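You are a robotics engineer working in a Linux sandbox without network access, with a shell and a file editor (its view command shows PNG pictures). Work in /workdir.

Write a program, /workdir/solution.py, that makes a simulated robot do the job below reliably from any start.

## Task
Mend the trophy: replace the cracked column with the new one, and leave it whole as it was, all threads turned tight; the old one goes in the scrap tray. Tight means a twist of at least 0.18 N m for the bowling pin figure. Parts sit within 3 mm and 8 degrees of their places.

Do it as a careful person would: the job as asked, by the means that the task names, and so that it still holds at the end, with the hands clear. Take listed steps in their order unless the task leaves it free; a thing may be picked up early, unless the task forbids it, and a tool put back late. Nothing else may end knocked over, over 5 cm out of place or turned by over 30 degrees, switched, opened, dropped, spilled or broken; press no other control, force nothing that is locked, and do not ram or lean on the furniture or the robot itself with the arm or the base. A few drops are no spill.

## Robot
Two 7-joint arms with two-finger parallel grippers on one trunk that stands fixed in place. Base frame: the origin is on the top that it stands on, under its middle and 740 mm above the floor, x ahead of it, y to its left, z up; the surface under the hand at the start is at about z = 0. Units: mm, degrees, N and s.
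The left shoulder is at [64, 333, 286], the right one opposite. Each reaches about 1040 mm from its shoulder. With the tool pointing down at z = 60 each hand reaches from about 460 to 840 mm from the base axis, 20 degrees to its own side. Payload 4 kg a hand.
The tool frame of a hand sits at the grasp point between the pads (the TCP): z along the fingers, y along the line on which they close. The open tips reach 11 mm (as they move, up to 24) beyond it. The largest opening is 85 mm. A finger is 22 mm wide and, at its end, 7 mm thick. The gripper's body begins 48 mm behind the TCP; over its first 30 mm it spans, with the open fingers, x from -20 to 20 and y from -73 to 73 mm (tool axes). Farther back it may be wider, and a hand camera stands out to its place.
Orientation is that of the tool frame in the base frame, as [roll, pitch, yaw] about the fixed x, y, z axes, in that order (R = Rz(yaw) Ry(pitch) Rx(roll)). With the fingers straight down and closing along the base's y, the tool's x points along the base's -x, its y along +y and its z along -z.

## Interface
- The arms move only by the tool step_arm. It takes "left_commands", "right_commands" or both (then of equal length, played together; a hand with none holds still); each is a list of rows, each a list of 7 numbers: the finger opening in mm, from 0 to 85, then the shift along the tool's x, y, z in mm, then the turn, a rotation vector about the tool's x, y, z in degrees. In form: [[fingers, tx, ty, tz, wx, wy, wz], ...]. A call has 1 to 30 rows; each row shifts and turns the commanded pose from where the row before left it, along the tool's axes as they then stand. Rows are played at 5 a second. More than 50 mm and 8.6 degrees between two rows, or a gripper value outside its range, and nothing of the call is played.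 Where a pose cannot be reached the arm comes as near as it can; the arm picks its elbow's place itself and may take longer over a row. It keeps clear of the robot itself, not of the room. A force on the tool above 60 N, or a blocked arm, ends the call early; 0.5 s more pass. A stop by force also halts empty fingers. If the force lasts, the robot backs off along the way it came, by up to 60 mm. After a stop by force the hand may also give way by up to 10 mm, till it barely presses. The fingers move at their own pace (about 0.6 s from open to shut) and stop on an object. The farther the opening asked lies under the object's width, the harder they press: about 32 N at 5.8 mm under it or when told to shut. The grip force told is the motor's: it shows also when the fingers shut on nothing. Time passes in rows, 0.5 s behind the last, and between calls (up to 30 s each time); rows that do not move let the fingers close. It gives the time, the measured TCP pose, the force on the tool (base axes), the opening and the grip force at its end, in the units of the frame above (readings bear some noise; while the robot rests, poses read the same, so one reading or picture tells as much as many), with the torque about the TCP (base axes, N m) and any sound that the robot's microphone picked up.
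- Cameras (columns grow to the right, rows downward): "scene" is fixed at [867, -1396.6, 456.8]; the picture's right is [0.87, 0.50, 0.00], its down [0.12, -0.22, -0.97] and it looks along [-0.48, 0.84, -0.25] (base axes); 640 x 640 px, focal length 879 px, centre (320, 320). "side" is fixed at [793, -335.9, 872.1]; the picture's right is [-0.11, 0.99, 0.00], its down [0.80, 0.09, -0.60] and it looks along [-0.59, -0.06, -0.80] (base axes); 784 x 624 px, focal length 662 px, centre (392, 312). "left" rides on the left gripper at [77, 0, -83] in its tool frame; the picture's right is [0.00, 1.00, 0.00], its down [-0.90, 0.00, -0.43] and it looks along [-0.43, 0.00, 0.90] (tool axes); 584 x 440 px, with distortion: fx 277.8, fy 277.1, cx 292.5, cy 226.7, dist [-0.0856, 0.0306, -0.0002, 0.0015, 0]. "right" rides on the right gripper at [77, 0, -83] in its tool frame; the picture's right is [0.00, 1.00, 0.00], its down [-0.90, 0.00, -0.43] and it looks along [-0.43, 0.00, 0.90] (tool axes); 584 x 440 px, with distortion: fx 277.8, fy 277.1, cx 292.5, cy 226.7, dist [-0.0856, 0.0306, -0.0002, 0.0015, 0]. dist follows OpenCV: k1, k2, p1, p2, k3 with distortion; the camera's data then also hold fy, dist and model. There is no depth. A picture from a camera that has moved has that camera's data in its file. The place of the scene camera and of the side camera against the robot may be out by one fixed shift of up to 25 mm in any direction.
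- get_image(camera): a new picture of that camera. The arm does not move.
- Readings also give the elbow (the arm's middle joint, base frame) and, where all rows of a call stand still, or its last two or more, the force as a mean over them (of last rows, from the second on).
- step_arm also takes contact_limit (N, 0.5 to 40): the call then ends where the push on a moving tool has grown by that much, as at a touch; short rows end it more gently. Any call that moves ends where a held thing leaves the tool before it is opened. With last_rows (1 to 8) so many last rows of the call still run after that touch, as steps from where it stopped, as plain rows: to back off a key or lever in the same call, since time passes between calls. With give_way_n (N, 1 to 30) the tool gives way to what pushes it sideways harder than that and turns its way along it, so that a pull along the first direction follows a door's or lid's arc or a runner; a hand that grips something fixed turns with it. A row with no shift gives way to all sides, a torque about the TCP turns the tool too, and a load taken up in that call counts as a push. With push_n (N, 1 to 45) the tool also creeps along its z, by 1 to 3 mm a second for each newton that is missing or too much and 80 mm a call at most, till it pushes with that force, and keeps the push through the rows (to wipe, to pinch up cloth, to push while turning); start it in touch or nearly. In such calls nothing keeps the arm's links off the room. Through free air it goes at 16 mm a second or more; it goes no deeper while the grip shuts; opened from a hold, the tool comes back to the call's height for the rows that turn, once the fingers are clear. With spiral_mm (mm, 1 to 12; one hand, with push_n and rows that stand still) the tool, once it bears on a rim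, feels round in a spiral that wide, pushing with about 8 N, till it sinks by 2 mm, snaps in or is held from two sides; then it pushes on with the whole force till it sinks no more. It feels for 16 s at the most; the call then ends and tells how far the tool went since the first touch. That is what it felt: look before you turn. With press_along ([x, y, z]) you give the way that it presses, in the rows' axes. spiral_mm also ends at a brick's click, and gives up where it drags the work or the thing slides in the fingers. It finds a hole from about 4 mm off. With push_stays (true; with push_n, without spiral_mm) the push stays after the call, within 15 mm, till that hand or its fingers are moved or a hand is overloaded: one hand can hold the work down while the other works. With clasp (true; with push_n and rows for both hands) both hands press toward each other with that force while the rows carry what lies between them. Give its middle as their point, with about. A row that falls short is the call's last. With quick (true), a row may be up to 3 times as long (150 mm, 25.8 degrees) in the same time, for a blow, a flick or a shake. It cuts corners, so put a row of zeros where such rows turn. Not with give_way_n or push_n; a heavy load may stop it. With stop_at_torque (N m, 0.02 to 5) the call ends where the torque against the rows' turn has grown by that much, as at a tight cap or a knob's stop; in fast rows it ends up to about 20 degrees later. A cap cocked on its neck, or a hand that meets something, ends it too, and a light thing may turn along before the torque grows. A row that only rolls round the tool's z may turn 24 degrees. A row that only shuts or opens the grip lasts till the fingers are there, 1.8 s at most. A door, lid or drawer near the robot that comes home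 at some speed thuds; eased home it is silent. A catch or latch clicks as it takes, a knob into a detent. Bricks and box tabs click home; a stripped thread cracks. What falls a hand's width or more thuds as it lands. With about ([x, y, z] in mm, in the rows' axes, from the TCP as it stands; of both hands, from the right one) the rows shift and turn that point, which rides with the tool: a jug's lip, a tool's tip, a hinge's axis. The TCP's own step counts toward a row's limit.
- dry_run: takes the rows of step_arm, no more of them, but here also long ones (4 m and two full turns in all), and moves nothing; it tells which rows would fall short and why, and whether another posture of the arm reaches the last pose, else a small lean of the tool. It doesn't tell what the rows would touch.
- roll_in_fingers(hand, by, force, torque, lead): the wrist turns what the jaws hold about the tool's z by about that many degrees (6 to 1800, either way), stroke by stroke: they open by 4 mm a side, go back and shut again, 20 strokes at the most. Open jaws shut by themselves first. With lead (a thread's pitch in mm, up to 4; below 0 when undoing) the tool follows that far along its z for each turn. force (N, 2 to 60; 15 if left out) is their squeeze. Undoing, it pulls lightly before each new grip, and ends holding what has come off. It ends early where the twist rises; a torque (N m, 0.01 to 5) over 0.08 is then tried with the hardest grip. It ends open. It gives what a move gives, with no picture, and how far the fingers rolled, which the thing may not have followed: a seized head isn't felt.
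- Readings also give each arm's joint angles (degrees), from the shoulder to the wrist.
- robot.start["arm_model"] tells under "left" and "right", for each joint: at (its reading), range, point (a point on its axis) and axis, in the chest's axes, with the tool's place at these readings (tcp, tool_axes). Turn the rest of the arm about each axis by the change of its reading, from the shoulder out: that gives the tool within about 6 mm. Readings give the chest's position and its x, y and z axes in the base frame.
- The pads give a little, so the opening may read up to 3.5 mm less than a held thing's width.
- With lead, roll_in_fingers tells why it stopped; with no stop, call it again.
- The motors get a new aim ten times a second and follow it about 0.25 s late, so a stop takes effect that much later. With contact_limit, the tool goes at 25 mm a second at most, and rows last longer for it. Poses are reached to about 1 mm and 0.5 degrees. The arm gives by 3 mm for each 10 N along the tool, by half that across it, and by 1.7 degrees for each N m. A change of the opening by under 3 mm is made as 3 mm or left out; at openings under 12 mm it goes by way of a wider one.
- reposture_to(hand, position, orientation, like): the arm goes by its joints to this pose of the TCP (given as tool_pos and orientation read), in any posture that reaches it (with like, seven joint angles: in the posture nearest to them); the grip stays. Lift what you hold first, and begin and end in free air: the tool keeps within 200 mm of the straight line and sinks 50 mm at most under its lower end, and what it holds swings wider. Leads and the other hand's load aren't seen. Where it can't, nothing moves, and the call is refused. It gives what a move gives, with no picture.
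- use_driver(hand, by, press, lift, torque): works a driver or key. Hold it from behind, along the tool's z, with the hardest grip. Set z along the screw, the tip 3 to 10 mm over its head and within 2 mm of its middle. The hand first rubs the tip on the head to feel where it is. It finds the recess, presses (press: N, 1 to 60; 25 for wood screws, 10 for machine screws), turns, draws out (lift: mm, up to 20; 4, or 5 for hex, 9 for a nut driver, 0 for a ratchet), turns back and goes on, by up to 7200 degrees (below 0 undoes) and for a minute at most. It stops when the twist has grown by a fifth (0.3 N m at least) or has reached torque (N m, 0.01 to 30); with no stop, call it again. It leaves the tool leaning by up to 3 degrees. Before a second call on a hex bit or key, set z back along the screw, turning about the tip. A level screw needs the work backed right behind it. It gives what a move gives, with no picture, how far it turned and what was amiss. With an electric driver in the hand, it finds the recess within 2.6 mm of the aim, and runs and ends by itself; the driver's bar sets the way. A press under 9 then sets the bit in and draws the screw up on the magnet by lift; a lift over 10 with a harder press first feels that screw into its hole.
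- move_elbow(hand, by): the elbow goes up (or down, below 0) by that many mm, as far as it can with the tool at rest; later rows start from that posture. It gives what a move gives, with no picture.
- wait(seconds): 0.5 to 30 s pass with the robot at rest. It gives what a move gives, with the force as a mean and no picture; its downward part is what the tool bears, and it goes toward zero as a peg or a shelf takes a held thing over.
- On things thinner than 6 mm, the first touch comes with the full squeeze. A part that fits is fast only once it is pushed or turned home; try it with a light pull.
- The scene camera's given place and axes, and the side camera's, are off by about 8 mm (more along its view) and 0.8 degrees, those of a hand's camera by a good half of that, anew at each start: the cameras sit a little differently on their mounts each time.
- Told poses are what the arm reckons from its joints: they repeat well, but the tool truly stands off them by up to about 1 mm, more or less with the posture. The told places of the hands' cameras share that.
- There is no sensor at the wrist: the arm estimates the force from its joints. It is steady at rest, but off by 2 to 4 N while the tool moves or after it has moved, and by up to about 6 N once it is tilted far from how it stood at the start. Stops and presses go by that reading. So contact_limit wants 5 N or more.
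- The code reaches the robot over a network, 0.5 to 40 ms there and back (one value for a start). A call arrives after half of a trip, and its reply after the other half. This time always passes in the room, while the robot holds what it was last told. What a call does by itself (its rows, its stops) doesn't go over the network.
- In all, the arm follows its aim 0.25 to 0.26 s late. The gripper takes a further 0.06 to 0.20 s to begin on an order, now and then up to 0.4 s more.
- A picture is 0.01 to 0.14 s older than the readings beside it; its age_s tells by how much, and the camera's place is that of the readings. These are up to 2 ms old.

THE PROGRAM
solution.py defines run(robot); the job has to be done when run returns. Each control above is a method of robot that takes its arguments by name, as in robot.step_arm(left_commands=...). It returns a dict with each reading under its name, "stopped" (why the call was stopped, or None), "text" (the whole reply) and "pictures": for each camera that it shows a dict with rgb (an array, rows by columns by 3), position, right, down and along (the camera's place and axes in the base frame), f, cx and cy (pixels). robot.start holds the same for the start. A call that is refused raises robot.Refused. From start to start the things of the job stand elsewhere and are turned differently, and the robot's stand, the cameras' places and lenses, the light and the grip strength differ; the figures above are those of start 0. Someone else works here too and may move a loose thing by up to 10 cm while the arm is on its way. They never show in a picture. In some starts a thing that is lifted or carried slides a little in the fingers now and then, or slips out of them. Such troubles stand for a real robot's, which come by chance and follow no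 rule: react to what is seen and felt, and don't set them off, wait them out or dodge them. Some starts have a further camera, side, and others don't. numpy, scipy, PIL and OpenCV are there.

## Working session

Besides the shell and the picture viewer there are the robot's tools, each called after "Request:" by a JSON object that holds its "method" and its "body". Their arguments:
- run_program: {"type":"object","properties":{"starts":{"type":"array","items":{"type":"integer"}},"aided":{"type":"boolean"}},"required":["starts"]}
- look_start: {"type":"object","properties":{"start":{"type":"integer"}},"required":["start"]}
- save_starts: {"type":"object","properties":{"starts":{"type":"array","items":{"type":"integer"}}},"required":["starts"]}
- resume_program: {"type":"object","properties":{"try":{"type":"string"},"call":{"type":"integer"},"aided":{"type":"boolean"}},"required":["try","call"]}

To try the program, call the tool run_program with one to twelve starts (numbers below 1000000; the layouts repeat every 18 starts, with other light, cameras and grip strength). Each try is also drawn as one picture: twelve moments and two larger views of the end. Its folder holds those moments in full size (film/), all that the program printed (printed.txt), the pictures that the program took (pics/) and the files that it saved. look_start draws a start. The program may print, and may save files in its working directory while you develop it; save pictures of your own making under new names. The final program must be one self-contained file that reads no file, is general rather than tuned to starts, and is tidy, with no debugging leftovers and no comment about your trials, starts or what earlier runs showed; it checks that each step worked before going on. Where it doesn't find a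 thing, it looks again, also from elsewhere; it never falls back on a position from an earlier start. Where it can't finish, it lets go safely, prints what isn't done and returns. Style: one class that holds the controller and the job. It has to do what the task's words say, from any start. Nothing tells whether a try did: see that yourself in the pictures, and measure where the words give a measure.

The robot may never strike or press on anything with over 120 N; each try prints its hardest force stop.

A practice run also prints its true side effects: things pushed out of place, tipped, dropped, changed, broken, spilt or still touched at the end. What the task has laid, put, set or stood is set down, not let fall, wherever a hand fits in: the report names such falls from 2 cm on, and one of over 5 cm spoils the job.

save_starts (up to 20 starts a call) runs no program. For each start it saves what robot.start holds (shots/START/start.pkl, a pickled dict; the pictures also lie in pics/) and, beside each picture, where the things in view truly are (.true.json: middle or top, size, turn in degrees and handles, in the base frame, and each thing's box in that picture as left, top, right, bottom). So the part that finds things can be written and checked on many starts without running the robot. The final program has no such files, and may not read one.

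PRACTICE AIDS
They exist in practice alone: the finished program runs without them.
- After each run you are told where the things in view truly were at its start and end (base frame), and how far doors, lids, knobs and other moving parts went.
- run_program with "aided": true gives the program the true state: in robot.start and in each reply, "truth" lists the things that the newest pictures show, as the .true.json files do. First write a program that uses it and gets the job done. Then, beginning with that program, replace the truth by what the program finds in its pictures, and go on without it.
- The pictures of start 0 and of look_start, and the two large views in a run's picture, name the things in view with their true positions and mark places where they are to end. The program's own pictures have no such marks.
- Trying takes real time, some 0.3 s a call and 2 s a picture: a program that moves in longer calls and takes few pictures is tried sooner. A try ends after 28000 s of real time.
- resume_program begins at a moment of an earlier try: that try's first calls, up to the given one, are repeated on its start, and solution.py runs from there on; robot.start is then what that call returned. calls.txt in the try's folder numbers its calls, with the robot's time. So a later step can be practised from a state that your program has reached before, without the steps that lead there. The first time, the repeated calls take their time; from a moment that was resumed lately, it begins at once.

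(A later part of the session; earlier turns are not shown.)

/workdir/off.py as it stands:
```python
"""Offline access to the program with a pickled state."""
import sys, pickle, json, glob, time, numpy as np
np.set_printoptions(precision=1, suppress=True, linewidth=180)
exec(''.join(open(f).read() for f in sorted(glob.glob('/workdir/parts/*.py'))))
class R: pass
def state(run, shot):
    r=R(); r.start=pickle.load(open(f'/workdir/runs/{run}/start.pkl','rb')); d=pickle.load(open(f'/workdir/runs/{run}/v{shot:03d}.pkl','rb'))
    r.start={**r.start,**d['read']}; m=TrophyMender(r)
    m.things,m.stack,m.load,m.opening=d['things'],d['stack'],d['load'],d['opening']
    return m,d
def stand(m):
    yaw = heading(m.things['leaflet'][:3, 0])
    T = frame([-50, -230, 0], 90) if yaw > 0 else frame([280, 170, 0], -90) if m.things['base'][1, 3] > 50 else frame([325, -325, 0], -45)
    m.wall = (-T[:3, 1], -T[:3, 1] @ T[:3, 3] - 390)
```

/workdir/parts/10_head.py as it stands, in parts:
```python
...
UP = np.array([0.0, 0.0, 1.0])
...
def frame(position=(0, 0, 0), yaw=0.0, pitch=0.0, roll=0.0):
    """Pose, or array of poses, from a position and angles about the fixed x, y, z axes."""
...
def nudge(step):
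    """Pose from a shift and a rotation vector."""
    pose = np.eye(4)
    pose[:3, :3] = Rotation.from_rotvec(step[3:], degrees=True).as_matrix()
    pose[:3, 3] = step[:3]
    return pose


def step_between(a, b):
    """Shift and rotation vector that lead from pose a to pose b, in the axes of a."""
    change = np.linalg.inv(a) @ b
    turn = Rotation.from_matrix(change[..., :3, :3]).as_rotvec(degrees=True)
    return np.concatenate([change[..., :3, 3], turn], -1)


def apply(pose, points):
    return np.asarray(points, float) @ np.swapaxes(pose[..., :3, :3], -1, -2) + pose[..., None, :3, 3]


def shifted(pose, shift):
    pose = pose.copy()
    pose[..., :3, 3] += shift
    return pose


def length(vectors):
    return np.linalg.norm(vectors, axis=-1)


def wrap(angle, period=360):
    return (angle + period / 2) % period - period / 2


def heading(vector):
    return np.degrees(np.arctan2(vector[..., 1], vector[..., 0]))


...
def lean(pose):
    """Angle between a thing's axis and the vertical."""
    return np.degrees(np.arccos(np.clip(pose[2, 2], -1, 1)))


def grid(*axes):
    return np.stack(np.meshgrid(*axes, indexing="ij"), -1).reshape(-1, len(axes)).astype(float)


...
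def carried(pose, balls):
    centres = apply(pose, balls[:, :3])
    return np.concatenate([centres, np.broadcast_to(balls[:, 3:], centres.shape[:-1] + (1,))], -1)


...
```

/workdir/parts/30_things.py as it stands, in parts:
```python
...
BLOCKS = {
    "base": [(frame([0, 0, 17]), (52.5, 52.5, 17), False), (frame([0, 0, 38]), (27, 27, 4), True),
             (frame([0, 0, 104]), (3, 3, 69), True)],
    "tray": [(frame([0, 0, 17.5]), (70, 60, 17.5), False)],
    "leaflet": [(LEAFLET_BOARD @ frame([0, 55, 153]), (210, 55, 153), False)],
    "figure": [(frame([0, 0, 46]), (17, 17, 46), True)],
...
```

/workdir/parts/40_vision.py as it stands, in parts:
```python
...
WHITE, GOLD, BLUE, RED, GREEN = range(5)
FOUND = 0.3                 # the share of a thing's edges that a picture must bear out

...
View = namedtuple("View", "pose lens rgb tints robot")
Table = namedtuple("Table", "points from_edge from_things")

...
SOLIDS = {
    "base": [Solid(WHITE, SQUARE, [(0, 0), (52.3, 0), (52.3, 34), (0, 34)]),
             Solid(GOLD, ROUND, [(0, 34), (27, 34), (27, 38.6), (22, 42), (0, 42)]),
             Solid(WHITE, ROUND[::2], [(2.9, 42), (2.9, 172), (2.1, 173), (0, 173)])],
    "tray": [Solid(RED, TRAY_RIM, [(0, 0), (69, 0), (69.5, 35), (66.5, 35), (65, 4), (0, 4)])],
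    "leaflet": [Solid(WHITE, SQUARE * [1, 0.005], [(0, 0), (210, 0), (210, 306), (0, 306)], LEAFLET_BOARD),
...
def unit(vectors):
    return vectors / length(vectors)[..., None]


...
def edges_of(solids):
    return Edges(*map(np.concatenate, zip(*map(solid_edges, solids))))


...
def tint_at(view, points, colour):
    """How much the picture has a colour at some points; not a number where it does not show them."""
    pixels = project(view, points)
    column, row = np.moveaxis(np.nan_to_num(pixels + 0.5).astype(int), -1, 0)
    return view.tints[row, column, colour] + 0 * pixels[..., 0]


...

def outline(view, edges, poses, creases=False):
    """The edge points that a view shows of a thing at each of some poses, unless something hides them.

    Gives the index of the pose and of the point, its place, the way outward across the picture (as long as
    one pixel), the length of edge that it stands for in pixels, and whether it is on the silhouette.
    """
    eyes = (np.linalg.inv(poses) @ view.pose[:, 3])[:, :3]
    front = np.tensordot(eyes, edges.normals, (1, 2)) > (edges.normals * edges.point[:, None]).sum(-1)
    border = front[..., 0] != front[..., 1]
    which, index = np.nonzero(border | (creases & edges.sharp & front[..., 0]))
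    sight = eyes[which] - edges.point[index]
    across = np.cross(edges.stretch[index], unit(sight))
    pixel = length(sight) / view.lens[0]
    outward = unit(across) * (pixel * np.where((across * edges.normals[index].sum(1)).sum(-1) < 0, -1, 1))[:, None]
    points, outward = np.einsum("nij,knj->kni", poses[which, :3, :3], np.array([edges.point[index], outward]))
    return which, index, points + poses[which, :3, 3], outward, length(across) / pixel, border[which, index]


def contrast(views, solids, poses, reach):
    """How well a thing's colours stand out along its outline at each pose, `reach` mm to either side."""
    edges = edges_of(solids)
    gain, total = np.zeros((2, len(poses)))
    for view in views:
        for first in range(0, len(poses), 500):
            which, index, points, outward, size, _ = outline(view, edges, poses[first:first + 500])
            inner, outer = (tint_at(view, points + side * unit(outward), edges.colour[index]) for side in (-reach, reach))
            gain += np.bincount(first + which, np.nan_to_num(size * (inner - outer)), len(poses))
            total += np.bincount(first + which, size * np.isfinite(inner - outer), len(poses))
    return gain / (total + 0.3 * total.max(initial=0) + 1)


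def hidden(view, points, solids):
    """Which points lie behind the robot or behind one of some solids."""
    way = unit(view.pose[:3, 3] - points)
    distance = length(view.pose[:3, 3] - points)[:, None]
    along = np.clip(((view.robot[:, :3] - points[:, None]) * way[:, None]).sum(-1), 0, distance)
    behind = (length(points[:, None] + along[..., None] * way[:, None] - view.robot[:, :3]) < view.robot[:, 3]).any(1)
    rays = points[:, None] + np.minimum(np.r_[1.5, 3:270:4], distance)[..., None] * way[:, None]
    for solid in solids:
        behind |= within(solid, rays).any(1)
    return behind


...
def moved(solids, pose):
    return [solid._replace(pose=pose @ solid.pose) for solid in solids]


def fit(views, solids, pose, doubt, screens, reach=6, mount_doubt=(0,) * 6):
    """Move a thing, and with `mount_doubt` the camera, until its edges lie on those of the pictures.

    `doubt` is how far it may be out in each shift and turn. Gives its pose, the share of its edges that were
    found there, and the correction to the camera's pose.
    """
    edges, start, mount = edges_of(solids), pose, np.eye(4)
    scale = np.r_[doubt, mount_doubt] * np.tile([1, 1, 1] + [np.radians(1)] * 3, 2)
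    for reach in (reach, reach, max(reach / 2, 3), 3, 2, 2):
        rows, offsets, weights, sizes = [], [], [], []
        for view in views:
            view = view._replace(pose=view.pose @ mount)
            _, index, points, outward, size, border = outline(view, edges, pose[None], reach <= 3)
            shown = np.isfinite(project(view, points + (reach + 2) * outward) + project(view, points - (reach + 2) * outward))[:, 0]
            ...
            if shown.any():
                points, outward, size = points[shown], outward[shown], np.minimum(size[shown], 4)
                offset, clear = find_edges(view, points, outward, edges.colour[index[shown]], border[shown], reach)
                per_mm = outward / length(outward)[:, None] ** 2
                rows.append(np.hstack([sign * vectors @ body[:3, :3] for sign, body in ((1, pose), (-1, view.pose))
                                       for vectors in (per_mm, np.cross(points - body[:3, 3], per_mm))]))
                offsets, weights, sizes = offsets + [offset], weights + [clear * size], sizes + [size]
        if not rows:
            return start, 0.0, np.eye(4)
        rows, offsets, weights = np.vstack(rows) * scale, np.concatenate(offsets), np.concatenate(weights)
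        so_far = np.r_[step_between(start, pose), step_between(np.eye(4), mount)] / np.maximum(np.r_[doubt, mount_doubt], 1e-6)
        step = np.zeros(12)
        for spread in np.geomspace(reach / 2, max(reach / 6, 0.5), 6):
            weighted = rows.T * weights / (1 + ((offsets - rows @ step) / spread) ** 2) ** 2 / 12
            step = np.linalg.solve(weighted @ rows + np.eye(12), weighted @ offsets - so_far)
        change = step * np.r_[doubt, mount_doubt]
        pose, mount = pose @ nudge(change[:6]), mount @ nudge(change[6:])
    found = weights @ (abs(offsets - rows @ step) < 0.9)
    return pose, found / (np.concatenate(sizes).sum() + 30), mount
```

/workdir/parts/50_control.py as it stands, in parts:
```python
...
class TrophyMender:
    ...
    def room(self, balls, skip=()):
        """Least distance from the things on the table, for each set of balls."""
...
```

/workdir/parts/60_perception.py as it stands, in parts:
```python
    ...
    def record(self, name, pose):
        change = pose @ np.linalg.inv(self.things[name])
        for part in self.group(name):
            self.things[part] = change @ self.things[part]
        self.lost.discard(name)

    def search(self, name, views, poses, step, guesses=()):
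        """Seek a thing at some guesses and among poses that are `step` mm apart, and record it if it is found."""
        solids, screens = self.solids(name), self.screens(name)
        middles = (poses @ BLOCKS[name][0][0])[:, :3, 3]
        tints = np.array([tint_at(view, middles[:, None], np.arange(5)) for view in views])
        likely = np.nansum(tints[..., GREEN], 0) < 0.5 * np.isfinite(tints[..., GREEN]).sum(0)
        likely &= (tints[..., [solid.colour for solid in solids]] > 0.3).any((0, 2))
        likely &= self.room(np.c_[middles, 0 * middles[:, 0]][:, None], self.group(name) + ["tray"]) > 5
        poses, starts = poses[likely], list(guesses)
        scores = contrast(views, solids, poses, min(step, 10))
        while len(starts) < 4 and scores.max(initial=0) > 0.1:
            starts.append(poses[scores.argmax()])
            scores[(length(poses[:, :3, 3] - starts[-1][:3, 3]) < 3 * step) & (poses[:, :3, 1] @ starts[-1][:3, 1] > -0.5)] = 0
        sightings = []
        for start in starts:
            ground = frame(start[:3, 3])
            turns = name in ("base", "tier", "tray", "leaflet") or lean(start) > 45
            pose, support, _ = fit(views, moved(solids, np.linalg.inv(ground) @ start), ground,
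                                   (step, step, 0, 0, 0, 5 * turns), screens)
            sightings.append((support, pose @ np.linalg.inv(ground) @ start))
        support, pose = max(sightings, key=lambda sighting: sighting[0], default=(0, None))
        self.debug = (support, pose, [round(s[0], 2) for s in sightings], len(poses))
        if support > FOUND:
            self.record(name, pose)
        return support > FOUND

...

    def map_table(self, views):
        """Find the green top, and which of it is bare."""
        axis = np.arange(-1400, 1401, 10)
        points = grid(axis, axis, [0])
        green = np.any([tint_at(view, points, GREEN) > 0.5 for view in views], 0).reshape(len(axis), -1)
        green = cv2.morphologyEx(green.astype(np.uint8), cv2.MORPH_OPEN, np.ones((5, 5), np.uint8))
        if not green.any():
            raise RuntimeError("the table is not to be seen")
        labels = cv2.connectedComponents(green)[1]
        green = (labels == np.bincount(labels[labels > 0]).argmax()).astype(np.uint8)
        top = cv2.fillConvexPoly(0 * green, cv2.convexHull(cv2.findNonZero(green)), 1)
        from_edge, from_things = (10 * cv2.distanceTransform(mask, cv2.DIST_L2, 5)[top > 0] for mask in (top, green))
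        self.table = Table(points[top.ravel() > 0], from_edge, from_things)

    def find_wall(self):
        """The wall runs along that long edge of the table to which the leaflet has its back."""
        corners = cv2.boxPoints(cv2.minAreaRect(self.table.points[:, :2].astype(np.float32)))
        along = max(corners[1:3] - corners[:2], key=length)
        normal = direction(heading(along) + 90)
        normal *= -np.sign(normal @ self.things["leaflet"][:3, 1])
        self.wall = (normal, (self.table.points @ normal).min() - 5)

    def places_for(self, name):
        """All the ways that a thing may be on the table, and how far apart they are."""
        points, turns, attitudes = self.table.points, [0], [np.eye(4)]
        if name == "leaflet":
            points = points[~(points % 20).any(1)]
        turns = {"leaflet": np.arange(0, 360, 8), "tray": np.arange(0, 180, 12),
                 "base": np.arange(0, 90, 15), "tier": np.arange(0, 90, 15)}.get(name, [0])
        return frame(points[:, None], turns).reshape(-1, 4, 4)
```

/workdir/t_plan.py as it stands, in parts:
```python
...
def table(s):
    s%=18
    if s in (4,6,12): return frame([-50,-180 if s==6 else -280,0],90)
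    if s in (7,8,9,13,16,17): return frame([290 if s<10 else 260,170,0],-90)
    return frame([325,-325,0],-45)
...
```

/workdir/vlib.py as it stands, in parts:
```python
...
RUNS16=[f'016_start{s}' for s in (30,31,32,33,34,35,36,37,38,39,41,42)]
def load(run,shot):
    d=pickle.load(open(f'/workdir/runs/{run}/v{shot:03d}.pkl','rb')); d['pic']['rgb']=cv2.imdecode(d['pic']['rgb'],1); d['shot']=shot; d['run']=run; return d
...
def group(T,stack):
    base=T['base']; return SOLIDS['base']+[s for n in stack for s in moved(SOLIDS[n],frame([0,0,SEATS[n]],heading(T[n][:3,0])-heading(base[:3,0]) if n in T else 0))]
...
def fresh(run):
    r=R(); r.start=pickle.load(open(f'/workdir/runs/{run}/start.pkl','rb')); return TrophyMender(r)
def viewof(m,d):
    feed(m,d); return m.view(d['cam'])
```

View /tmp/a.png

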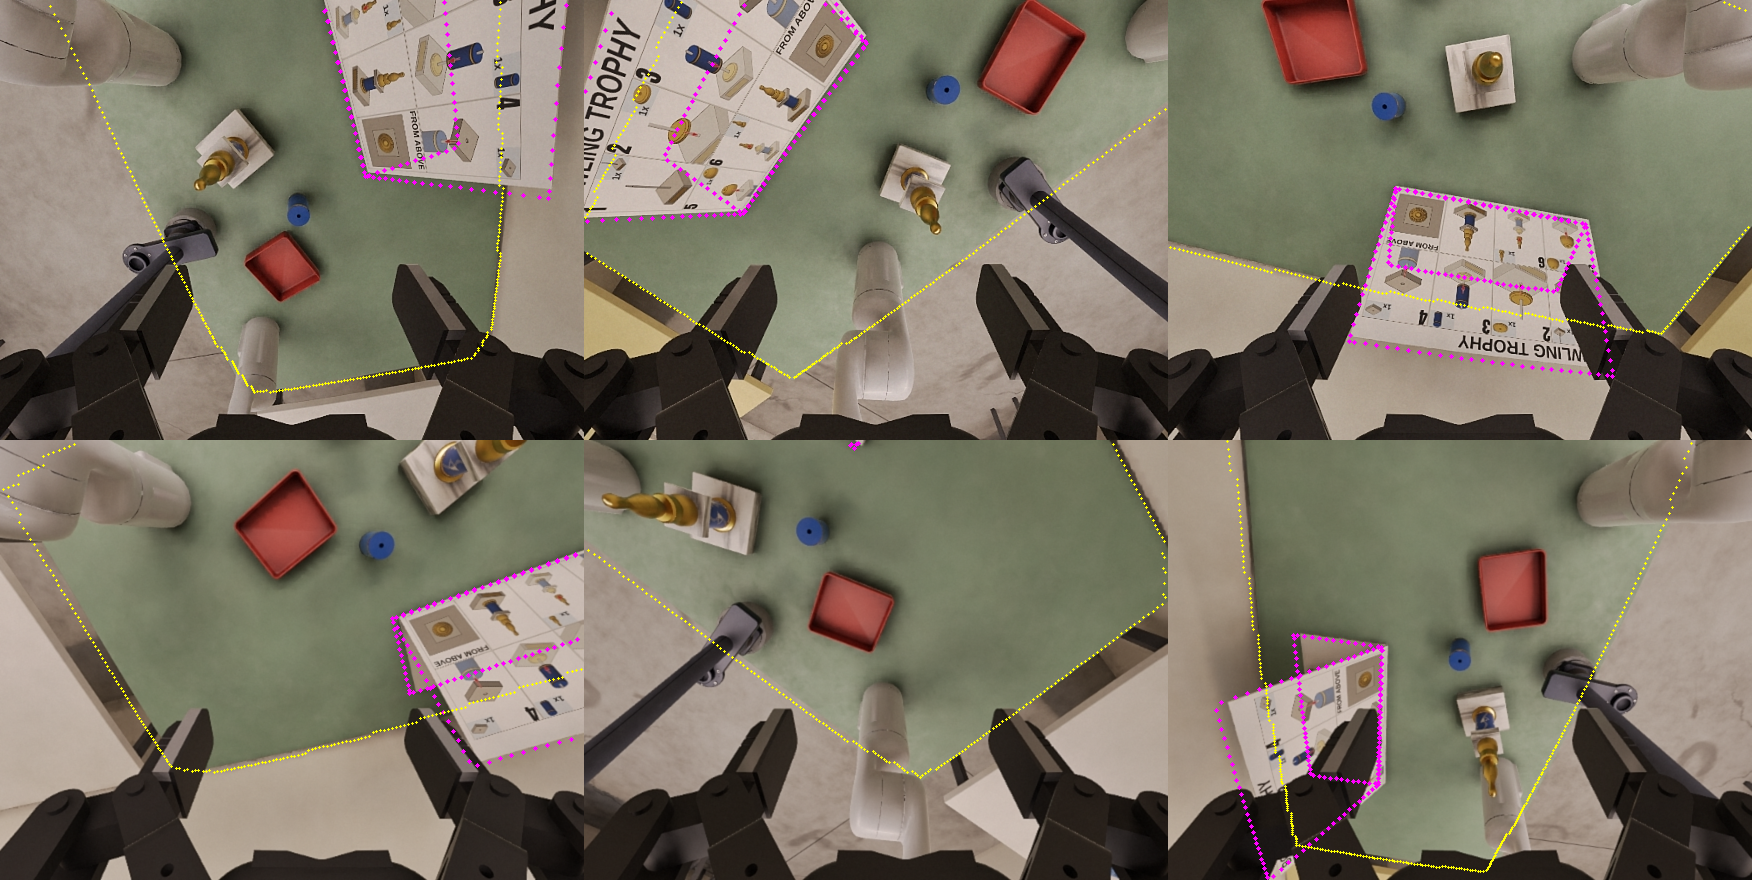

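```bash
cd /workdir; python3 - <<'EOF'
p='/workdir/parts/10_head.py'; s=open(p).read()
s=s.replace('''def length(vectors):
    return np.linalg.norm(vectors, axis=-1)
''','''def dot(a, b):
    return np.einsum("...i,...i", a, b)


def length(vectors):
    return np.sqrt(dot(vectors, vectors))
''')
open(p,'w').write(s)
p='/workdir/parts/40_vision.py'; s=open(p).read()
a=s.index('def outline'); b=s.index('def hidden')
s=s[:a]+'''def outline(view, edges, poses, creases=False):
    """The edge points that a view shows of a thing at each of some poses, unless something hides them.

    Gives the index of the pose and of the point, its place, the way outward across the picture (as long as
    one pixel), the length of edge that it stands for in pixels, and whether it is on the silhouette.
    """
    eyes = (np.linalg.inv(poses) @ view.pose[:, 3])[:, :3]
    one, other = (eyes @ normals.T > dot(normals, edges.point) for normals in np.moveaxis(edges.normals, 1, 0))
    which, index = np.nonzero((one != other) | (creases & edges.sharp & one))
    sight = eyes[which] - edges.point[index]
    across = np.cross(edges.stretch[index], unit(sight))
    pixel = length(sight) / view.lens[0]
    outward = unit(across) * np.copysign(pixel, dot(across, edges.normals.sum(1)[index]))[:, None]
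    points, outward = (dot(poses[which, :3, :3], vectors[:, None]) for vectors in (edges.point[index], outward))
    return which, index, points + poses[which, :3, 3], outward, length(across) / pixel, (one != other)[which, index]


def contrast(views, edges, poses, reach):
    """How well a thing's colours stand out along its outline at each pose, `reach` mm to either side."""
    gain, total = np.zeros((2, len(poses)))
    for view in views:
        for first in range(0, len(poses), 200):
            which, index, points, outward, size, _ = outline(view, edges, poses[first:first + 200])
            inner, outer = (tint_at(view, points + side * unit(outward), edges.colour[index]) for side in (-reach, reach))
            gain += np.bincount(first + which, np.nan_to_num(size * (inner - outer)), len(poses))
            total += np.bincount(first + which, size * np.isfinite(inner - outer), len(poses))
    return gain / (total + 0.3 * total.max(initial=0) + 1)


def best_poses(views, solids, poses, step, turn):
    """Of poses that are `step` mm and `turn` degrees apart, the few that suit the colours best, narrowed down."""
    edges, chosen = edges_of(solids), []
    middles = np.array([apply(solid.pose, [[0, 0, np.mean(solid.profile, 0)[1]]])[0] for solid in solids])
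    points, colours = apply(poses, middles), [solid.colour for solid in solids]
    hints = np.array([tint_at(view, points, colours) - tint_at(view, points, GREEN) for view in views])
    hints = np.nansum(hints, (0, 2)) / (np.isfinite(hints).sum((0, 2)) + 1)
    order = np.argsort(-hints)[:2_000_000 // len(edges.point)]
    poses = poses[order[hints[order] > 0]]
    scores = contrast(views, edges, poses, 0.7 * step)
    while len(chosen) < 5 and scores.max(initial=0) > 0.03:
        best = poses[scores.argmax()]
        scores[(length(poses[:, :3, 3] - best[:3, 3]) < 2 * step) & (dot(poses[:, :3, 1], best[:3, 1]) > 0.5)] = 0
        for share in (1 / 2, 1 / 4, 1 / 8)[:int(np.log2(step / 2))]:
            near = varied(best, share * step * np.array([0, -1, 1]), share * np.unique([0, -turn, turn]))
            best = near[contrast(views, edges, near, max(share * step, 5)).argmax()]
        chosen.append(best)
    return chosen


def varied(pose, shifts, turns):
    """A pose shifted along the table and turned about the vertical in all the ways given."""
    steps = grid(shifts, shifts, turns)
    return frame(pose[:3, 3] + steps * [1, 1, 0], steps[:, 2]) @ shifted(pose, -pose[:3, 3])


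'''+s[b:]
s=s.replace('''    `doubt` is how far it may be out in each shift and turn. Gives its pose, the share of its edges that were
    found there, and the correction to the camera's pose.
''','''    `doubt` is how far it may be out in each shift and turn.
''').replace("return start, 0.0, np.eye(4)","return Fit(start, np.eye(4), 0, 0)").replace('''    found = weights @ (abs(offsets - rows @ step) < 0.9)
    return pose, found / (np.concatenate(sizes).sum() + 30), mount
''','''    return Fit(pose, mount, weights @ (abs(offsets - rows @ step) < 0.9), np.concatenate(sizes).sum())
''').replace('Table = namedtuple','Fit = namedtuple("Fit", "pose mount found sought")       # with the pixels of edge that were found and sought\nTable = namedtuple')
s=s.replace('''def fit(views''','''def support(*fits):
    return sum(fit.found for fit in fits) / (sum(fit.sought for fit in fits) + 30)


def fit_edges(views''')
open(p,'w').write(s)
p='/workdir/parts/60_perception.py'; s=open(p).read()
a=s.index('    def search(self'); b=s.index('    def map_table')
s=s[:a]+'''    def search(self, name, views, poses, step, turn, guesses=()):
        """Seek a thing at some guesses and among poses `step` mm and `turn` degrees apart; record it if found."""
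        solids, screens = self.solids(name), self.screens(name)
        middles = carried(poses @ BLOCKS[name][0][0], np.zeros((1, 4)))
        poses = poses[self.room(middles, self.group(name) + ["tray"]) > 5]
        best = (FOUND, None)
        self.debug = []
        for start in [*guesses, *best_poses(views, solids, poses, step, turn)]:
            ground = frame(start[:3, 3])
            doubt = (5, 5, 0 if len(views) == 1 else 3, 0, 0, 5 * (turn > 0))
            fits = [fit_edges([view], moved(solids, np.linalg.inv(ground) @ start), ground, doubt, screens) for view in views]
            mean = np.average([step_between(ground, fit.pose) for fit in fits], 0, [fit.found + 1e-3 for fit in fits])
            pose = ground @ nudge(mean * [1, 1, 0, 1, 1, 1]) @ np.linalg.inv(ground) @ start
            colour = contrast(views, edges_of(solids), pose[None], 3 if len(views) == 1 else 7)[0]
            self.debug.append((support(*fits), colour, pose))
            if colour > 0.05 and support(*fits) + colour > best[0]:
                best = (support(*fits) + colour, pose)
        if best[1] is not None:
            self.record(name, best[1])
        return best[1] is not None

    def search_near(self, name, views):
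        """Seek a thing where it should be, and then as far as someone may have moved it."""
        expected = self.things[name]
        turn = 15 * (name in ("base", "tier", "tray") or lean(expected) > 45)
        near = varied(expected, [-8, 0, 8], np.unique([0, -turn / 2, turn / 2]))
        far = varied(expected, np.arange(-120, 121, 10), np.unique(turn * np.arange(-3, 4)))
        return self.search(name, views, near, 8, turn / 2, [expected]) or self.search(name, views, far, 10, turn)

    def look(self, hand, name):
        return self.search_near("base" if name in self.stack else name, [self.view(hand)])

    def look_at_load(self, hand):
        """Measure how the load has slid and tipped in the fingers."""
        name, held = self.load[hand]
        view, screens, tool = self.view(hand), self.screens(name), self.tool(hand)
        fit = max((fit_edges([view], moved(SOLIDS[name], held), shifted(tool, slid * UP), (3, 1, 4, 2, 3, 1), screens)
                   for slid in (0, -4, -8, -12, 4)), key=support)
        self.debug = (support(fit), step_between(tool, fit.pose))
        if support(fit) > 0.3:
            self.load[hand] = (name, np.linalg.inv(tool) @ fit.pose @ held)

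'''+s[b:]
a=s.index('    def places_for')
s=s[:a]+'''    def search_table(self, name, views):
        """Seek a thing standing anywhere on the table."""
        step, turn, period = {"leaflet": (40, 12, 360), "tray": (20, 18, 180), "base": (20, 18, 90),
                              "tier": (10, 18, 90)}.get(name, (10, 0, 0))
        points = self.table.points[~(self.table.points % step).any(1)]
        poses = frame(points[:, None], np.arange(0, period, turn) if turn else [0]).reshape(-1, 4, 4)
        return self.search(name, views, poses, step, turn)

'''
open(p,'w').write(s)
EOF
sed -i 's/^FOUND = 0.3 /FOUND = 0.5 /' parts/40_vision.py
cat > t6.py <<'EOF'
from vlib import *
runs=RUNS16+['014_start22','014_start25','014_start27','014_start19','015_start26','015_start28','015_start29']
if len(sys.argv)>1: runs=runs[int(sys.argv[1])::2]
for run in runs:
    m=fresh(run); ds=[load(run,s) for s in range(1,7)]; t=time.time()
    vs=[viewof(m,d) for d in ds]; m.map_table(vs); K=load(run,9)['known']
    line=run[-2:]
    for n in ('tray','base','leaflet','new column'):
        ok=m.search_table(n,vs)
        e=step_between(K[n],m.things[n]) if n in K else np.zeros(6)
        dbg=sorted(m.debug,key=lambda x:-x[0]-x[1]); other=[x for x in dbg if length(step_between(x[2],dbg[0][2])[:3])>25 or abs(wrap(step_between(x[2],dbg[0][2])[5],180))>30][:1]
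        line+=f" | {n[:4]} {int(ok)} "+' '.join(f'{x[0]:.2f}/{x[1]:.2f}' for x in dbg[:1]+other)+f" e{length(e[:2]):.0f} {wrap(heading(m.things[n][:3,0])-heading(K[n][:3,0]),{'tray':180,'base':90}.get(n,360)) if n in K and 'col' not in n else 0:.0f}"
    m.find_wall(); w=m.wall
    print(line, '| wall',round(heading(w[0]),1),round(w[1]),f'{time.time()-t:.0f}s',flush=True)
EOF
export OMP_NUM_THREADS=1 OPENBLAS_NUM_THREADS=1; (timeout 550 python3 t6.py 0 > /tmp/o0 2>&1 & timeout 550 python3 t6.py 1 > /tmp/o1 2>&1; wait); cat /tmp/o0 /tmp/o1
```

```text
30 | tray 1 0.59/0.38 0.31/0.26 e1 0 | base 1 0.75/0.31 0.40/0.10 e3 -1 | leaf 0 0.23/0.18 0.25/0.15 e343 -95 | new  1 0.83/0.28 0.40/0.08 e2 0 | wall -180.0 -385 12s
32 | tray 1 0.59/0.32 0.42/0.20 e6 -1 | base 1 0.77/0.29 0.28/0.16 e6 -1 | leaf 1 0.73/0.39 0.38/0.23 e5 0 | new  1 0.66/0.20 0.14/0.07 e6 0 | wall -135.0 -493 12s
34 | tray 1 0.65/0.41 0.43/0.24 e3 1 | base 1 0.66/0.29 0.30/0.10 e4 0 | leaf 1 0.75/0.33 0.48/0.21 e3 -0 | new  1 0.70/0.20 0.30/0.04 e3 0 | wall -180.0 -645 13s
36 | tray 1 0.60/0.32 0.49/0.24 e15 0 | base 1 0.75/0.27 0.30/0.07 e3 -1 | leaf 1 0.61/0.47 0.41/0.26 e3 0 | new  1 0.68/0.21 e4 0 | wall -135.0 -486 14s
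38 | tray 1 0.59/0.36 0.42/0.21 e3 -2 | base 1 0.76/0.27 0.25/0.14 e2 -1 | leaf 1 0.71/0.49 0.45/0.31 e4 -0 | new  1 0.83/0.26 0.36/0.09 e2 0 | wall -135.0 -486 13s
41 | tray 1 0.56/0.27 0.47/0.24 e8 0 | base 1 0.78/0.28 0.78/0.28 e2 -0 | leaf 1 0.77/0.45 0.51/0.30 e2 -0 | new  1 0.76/0.20 e3 0 | wall -135.0 -486 12s
22 | tray 1 0.55/0.42 0.33/0.20 e4 -0 | base 1 0.67/0.27 0.31/0.16 e7 0 | leaf 1 0.79/0.25 0.19/0.23 e7 -0 | new  1 0.82/0.25 0.39/0.09 e4 0 | wall 0.0 -455 11s
27 | tray 1 0.57/0.45 0.39/0.23 e5 -0 | base 1 0.66/0.31 0.48/0.26 e2 3 | leaf 1 0.64/0.40 0.34/0.25 e3 -0 | new  1 0.81/0.26 0.21/0.06 e3 0 | wall -180.0 -685 13s
26 | tray 1 0.66/0.48 0.46/0.24 e2 -0 | base 1 0.77/0.33 0.77/0.33 e2 -0 | leaf 1 0.82/0.48 0.31/0.21 e4 -0 | new  1 0.73/0.18 0.27/0.06 e3 0 | wall -180.0 -635 12s
29 | tray 1 0.60/0.44 0.42/0.25 e4 -0 | base 1 0.76/0.30 0.76/0.30 e3 -0 | leaf 1 0.61/0.43 0.39/0.29 e3 0 | new  1 0.82/0.21 e6 0 | wall -135.0 -493 12s
31 | tray 1 0.59/0.46 0.32/0.23 e1 -1 | base 1 0.71/0.34 0.71/0.34 e2 0 | leaf 1 0.77/0.41 0.39/0.22 e3 -0 | new  1 0.78/0.18 e2 0 | wall -180.0 -675 12s
33 | tray 1 0.62/0.40 0.48/0.23 e1 -0 | base 1 0.82/0.32 0.78/0.32 e1 1 | leaf 1 0.81/0.46 0.51/0.28 e1 -0 | new  1 0.80/0.25 0.21/0.09 e4 0 | wall -135.0 -493 13s
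35 | tray 1 0.61/0.27 0.39/0.21 e5 0 | base 1 0.60/0.18 0.37/0.13 e8 0 | leaf 1 0.51/0.23 0.45/0.11 e12 1 | new  1 0.54/0.14 0.24/0.06 e7 0 | wall -180.0 -695 14s
37 | tray 1 0.67/0.44 0.51/0.20 e8 1 | base 1 0.77/0.31 0.38/0.04 e2 0 | leaf 1 0.78/0.45 0.54/0.32 e1 -0 | new  1 0.74/0.27 e6 0 | wall -135.0 -493 13s
39 | tray 1 0.53/0.41 0.37/0.24 e14 1 | base 1 0.72/0.35 0.34/0.18 e4 0 | leaf 1 0.69/0.50 0.46/0.35 e1 1 | new  1 0.69/0.28 e8 0 | wall -135.0 -479 12s
42 | tray 1 0.65/0.33 0.41/0.21 e3 0 | base 1 0.68/0.25 0.68/0.25 e0 1 | leaf 1 0.85/0.32 0.56/0.26 e0 0 | new  1 0.83/0.17 0.38/0.07 e3 0 | wall 0.0 -435 12s
25 | tray 1 0.60/0.47 0.43/0.24 e3 0 | base 1 0.74/0.28 0.33/0.09 e1 -1 | leaf 1 0.73/0.37 0.40/0.23 e1 -0 | new  1 0.64/0.17 0.21/0.05 e1 0 | wall -180.0 -685 12s
19 | tray 1 0.66/0.43 0.38/0.22 e6 -1 | base 1 0.58/0.35 0.45/0.25 e1 -6 | leaf 1 0.74/0.51 0.48/0.30 e1 -0 | new  1 0.75/0.29 e1 0 | wall -135.0 -493 11s
28 | tray 1 0.56/0.32 0.42/0.18 e9 -2 | base 1 0.73/0.30 0.73/0.30 e3 -1 | leaf 1 0.72/0.44 0.44/0.28 e3 -1 | new  1 0.61/0.23 0.17/0.05 e8 0 | wall -135.0 -493 12s
```

```bash
cd /workdir; ls; wc -l parts/*.py dev/*.py; cat build.py
```

```text
__pycache__
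body.py
build.py
dev
lib.py
mont.py
mounts.pkl
off.py
parts
pics
runs
shots
solution.py
start0
summ.py
t1.py
t2.py
t3.py
t4.py
t5.py
t6.py
t7.py
t_col.py
t_fk.py
t_plan.py
t_probe.py
t_top.py
t_tw.py
v
vlib.py
vs.py
  118 parts/10_head.py
   63 parts/20_body.py
   67 parts/30_things.py
  238 parts/40_vision.py
  289 parts/50_control.py
  104 parts/60_perception.py
  108 parts/70_plan.py
  222 parts/80_job.py
   63 dev/common.py
   14 dev/exp_insert.py
   19 dev/exp_spiral.py
   15 dev/exp_torque.py
   14 dev/survey.py
    9 dev/truth.py
   83 dev/truthlib.py
 1426 total
import sys, glob, re
name = sys.argv[1]
src = ''.join(open(f).read() for f in sorted(glob.glob('/workdir/parts/*.py')))
if name != 'final':
    tail = re.sub(r'#include (\w+)', lambda m: open(f'/workdir/dev/{m[1]}.py').read(), open(f'/workdir/dev/{name}.py').read())
    src += '\n\n' + open('/workdir/dev/common.py').read() + '\n\n' + tail
open('/workdir/solution.py', 'w').write(src)
compile(src, 'solution.py', 'exec')
print(name, len(src.splitlines()), 'lines')
```

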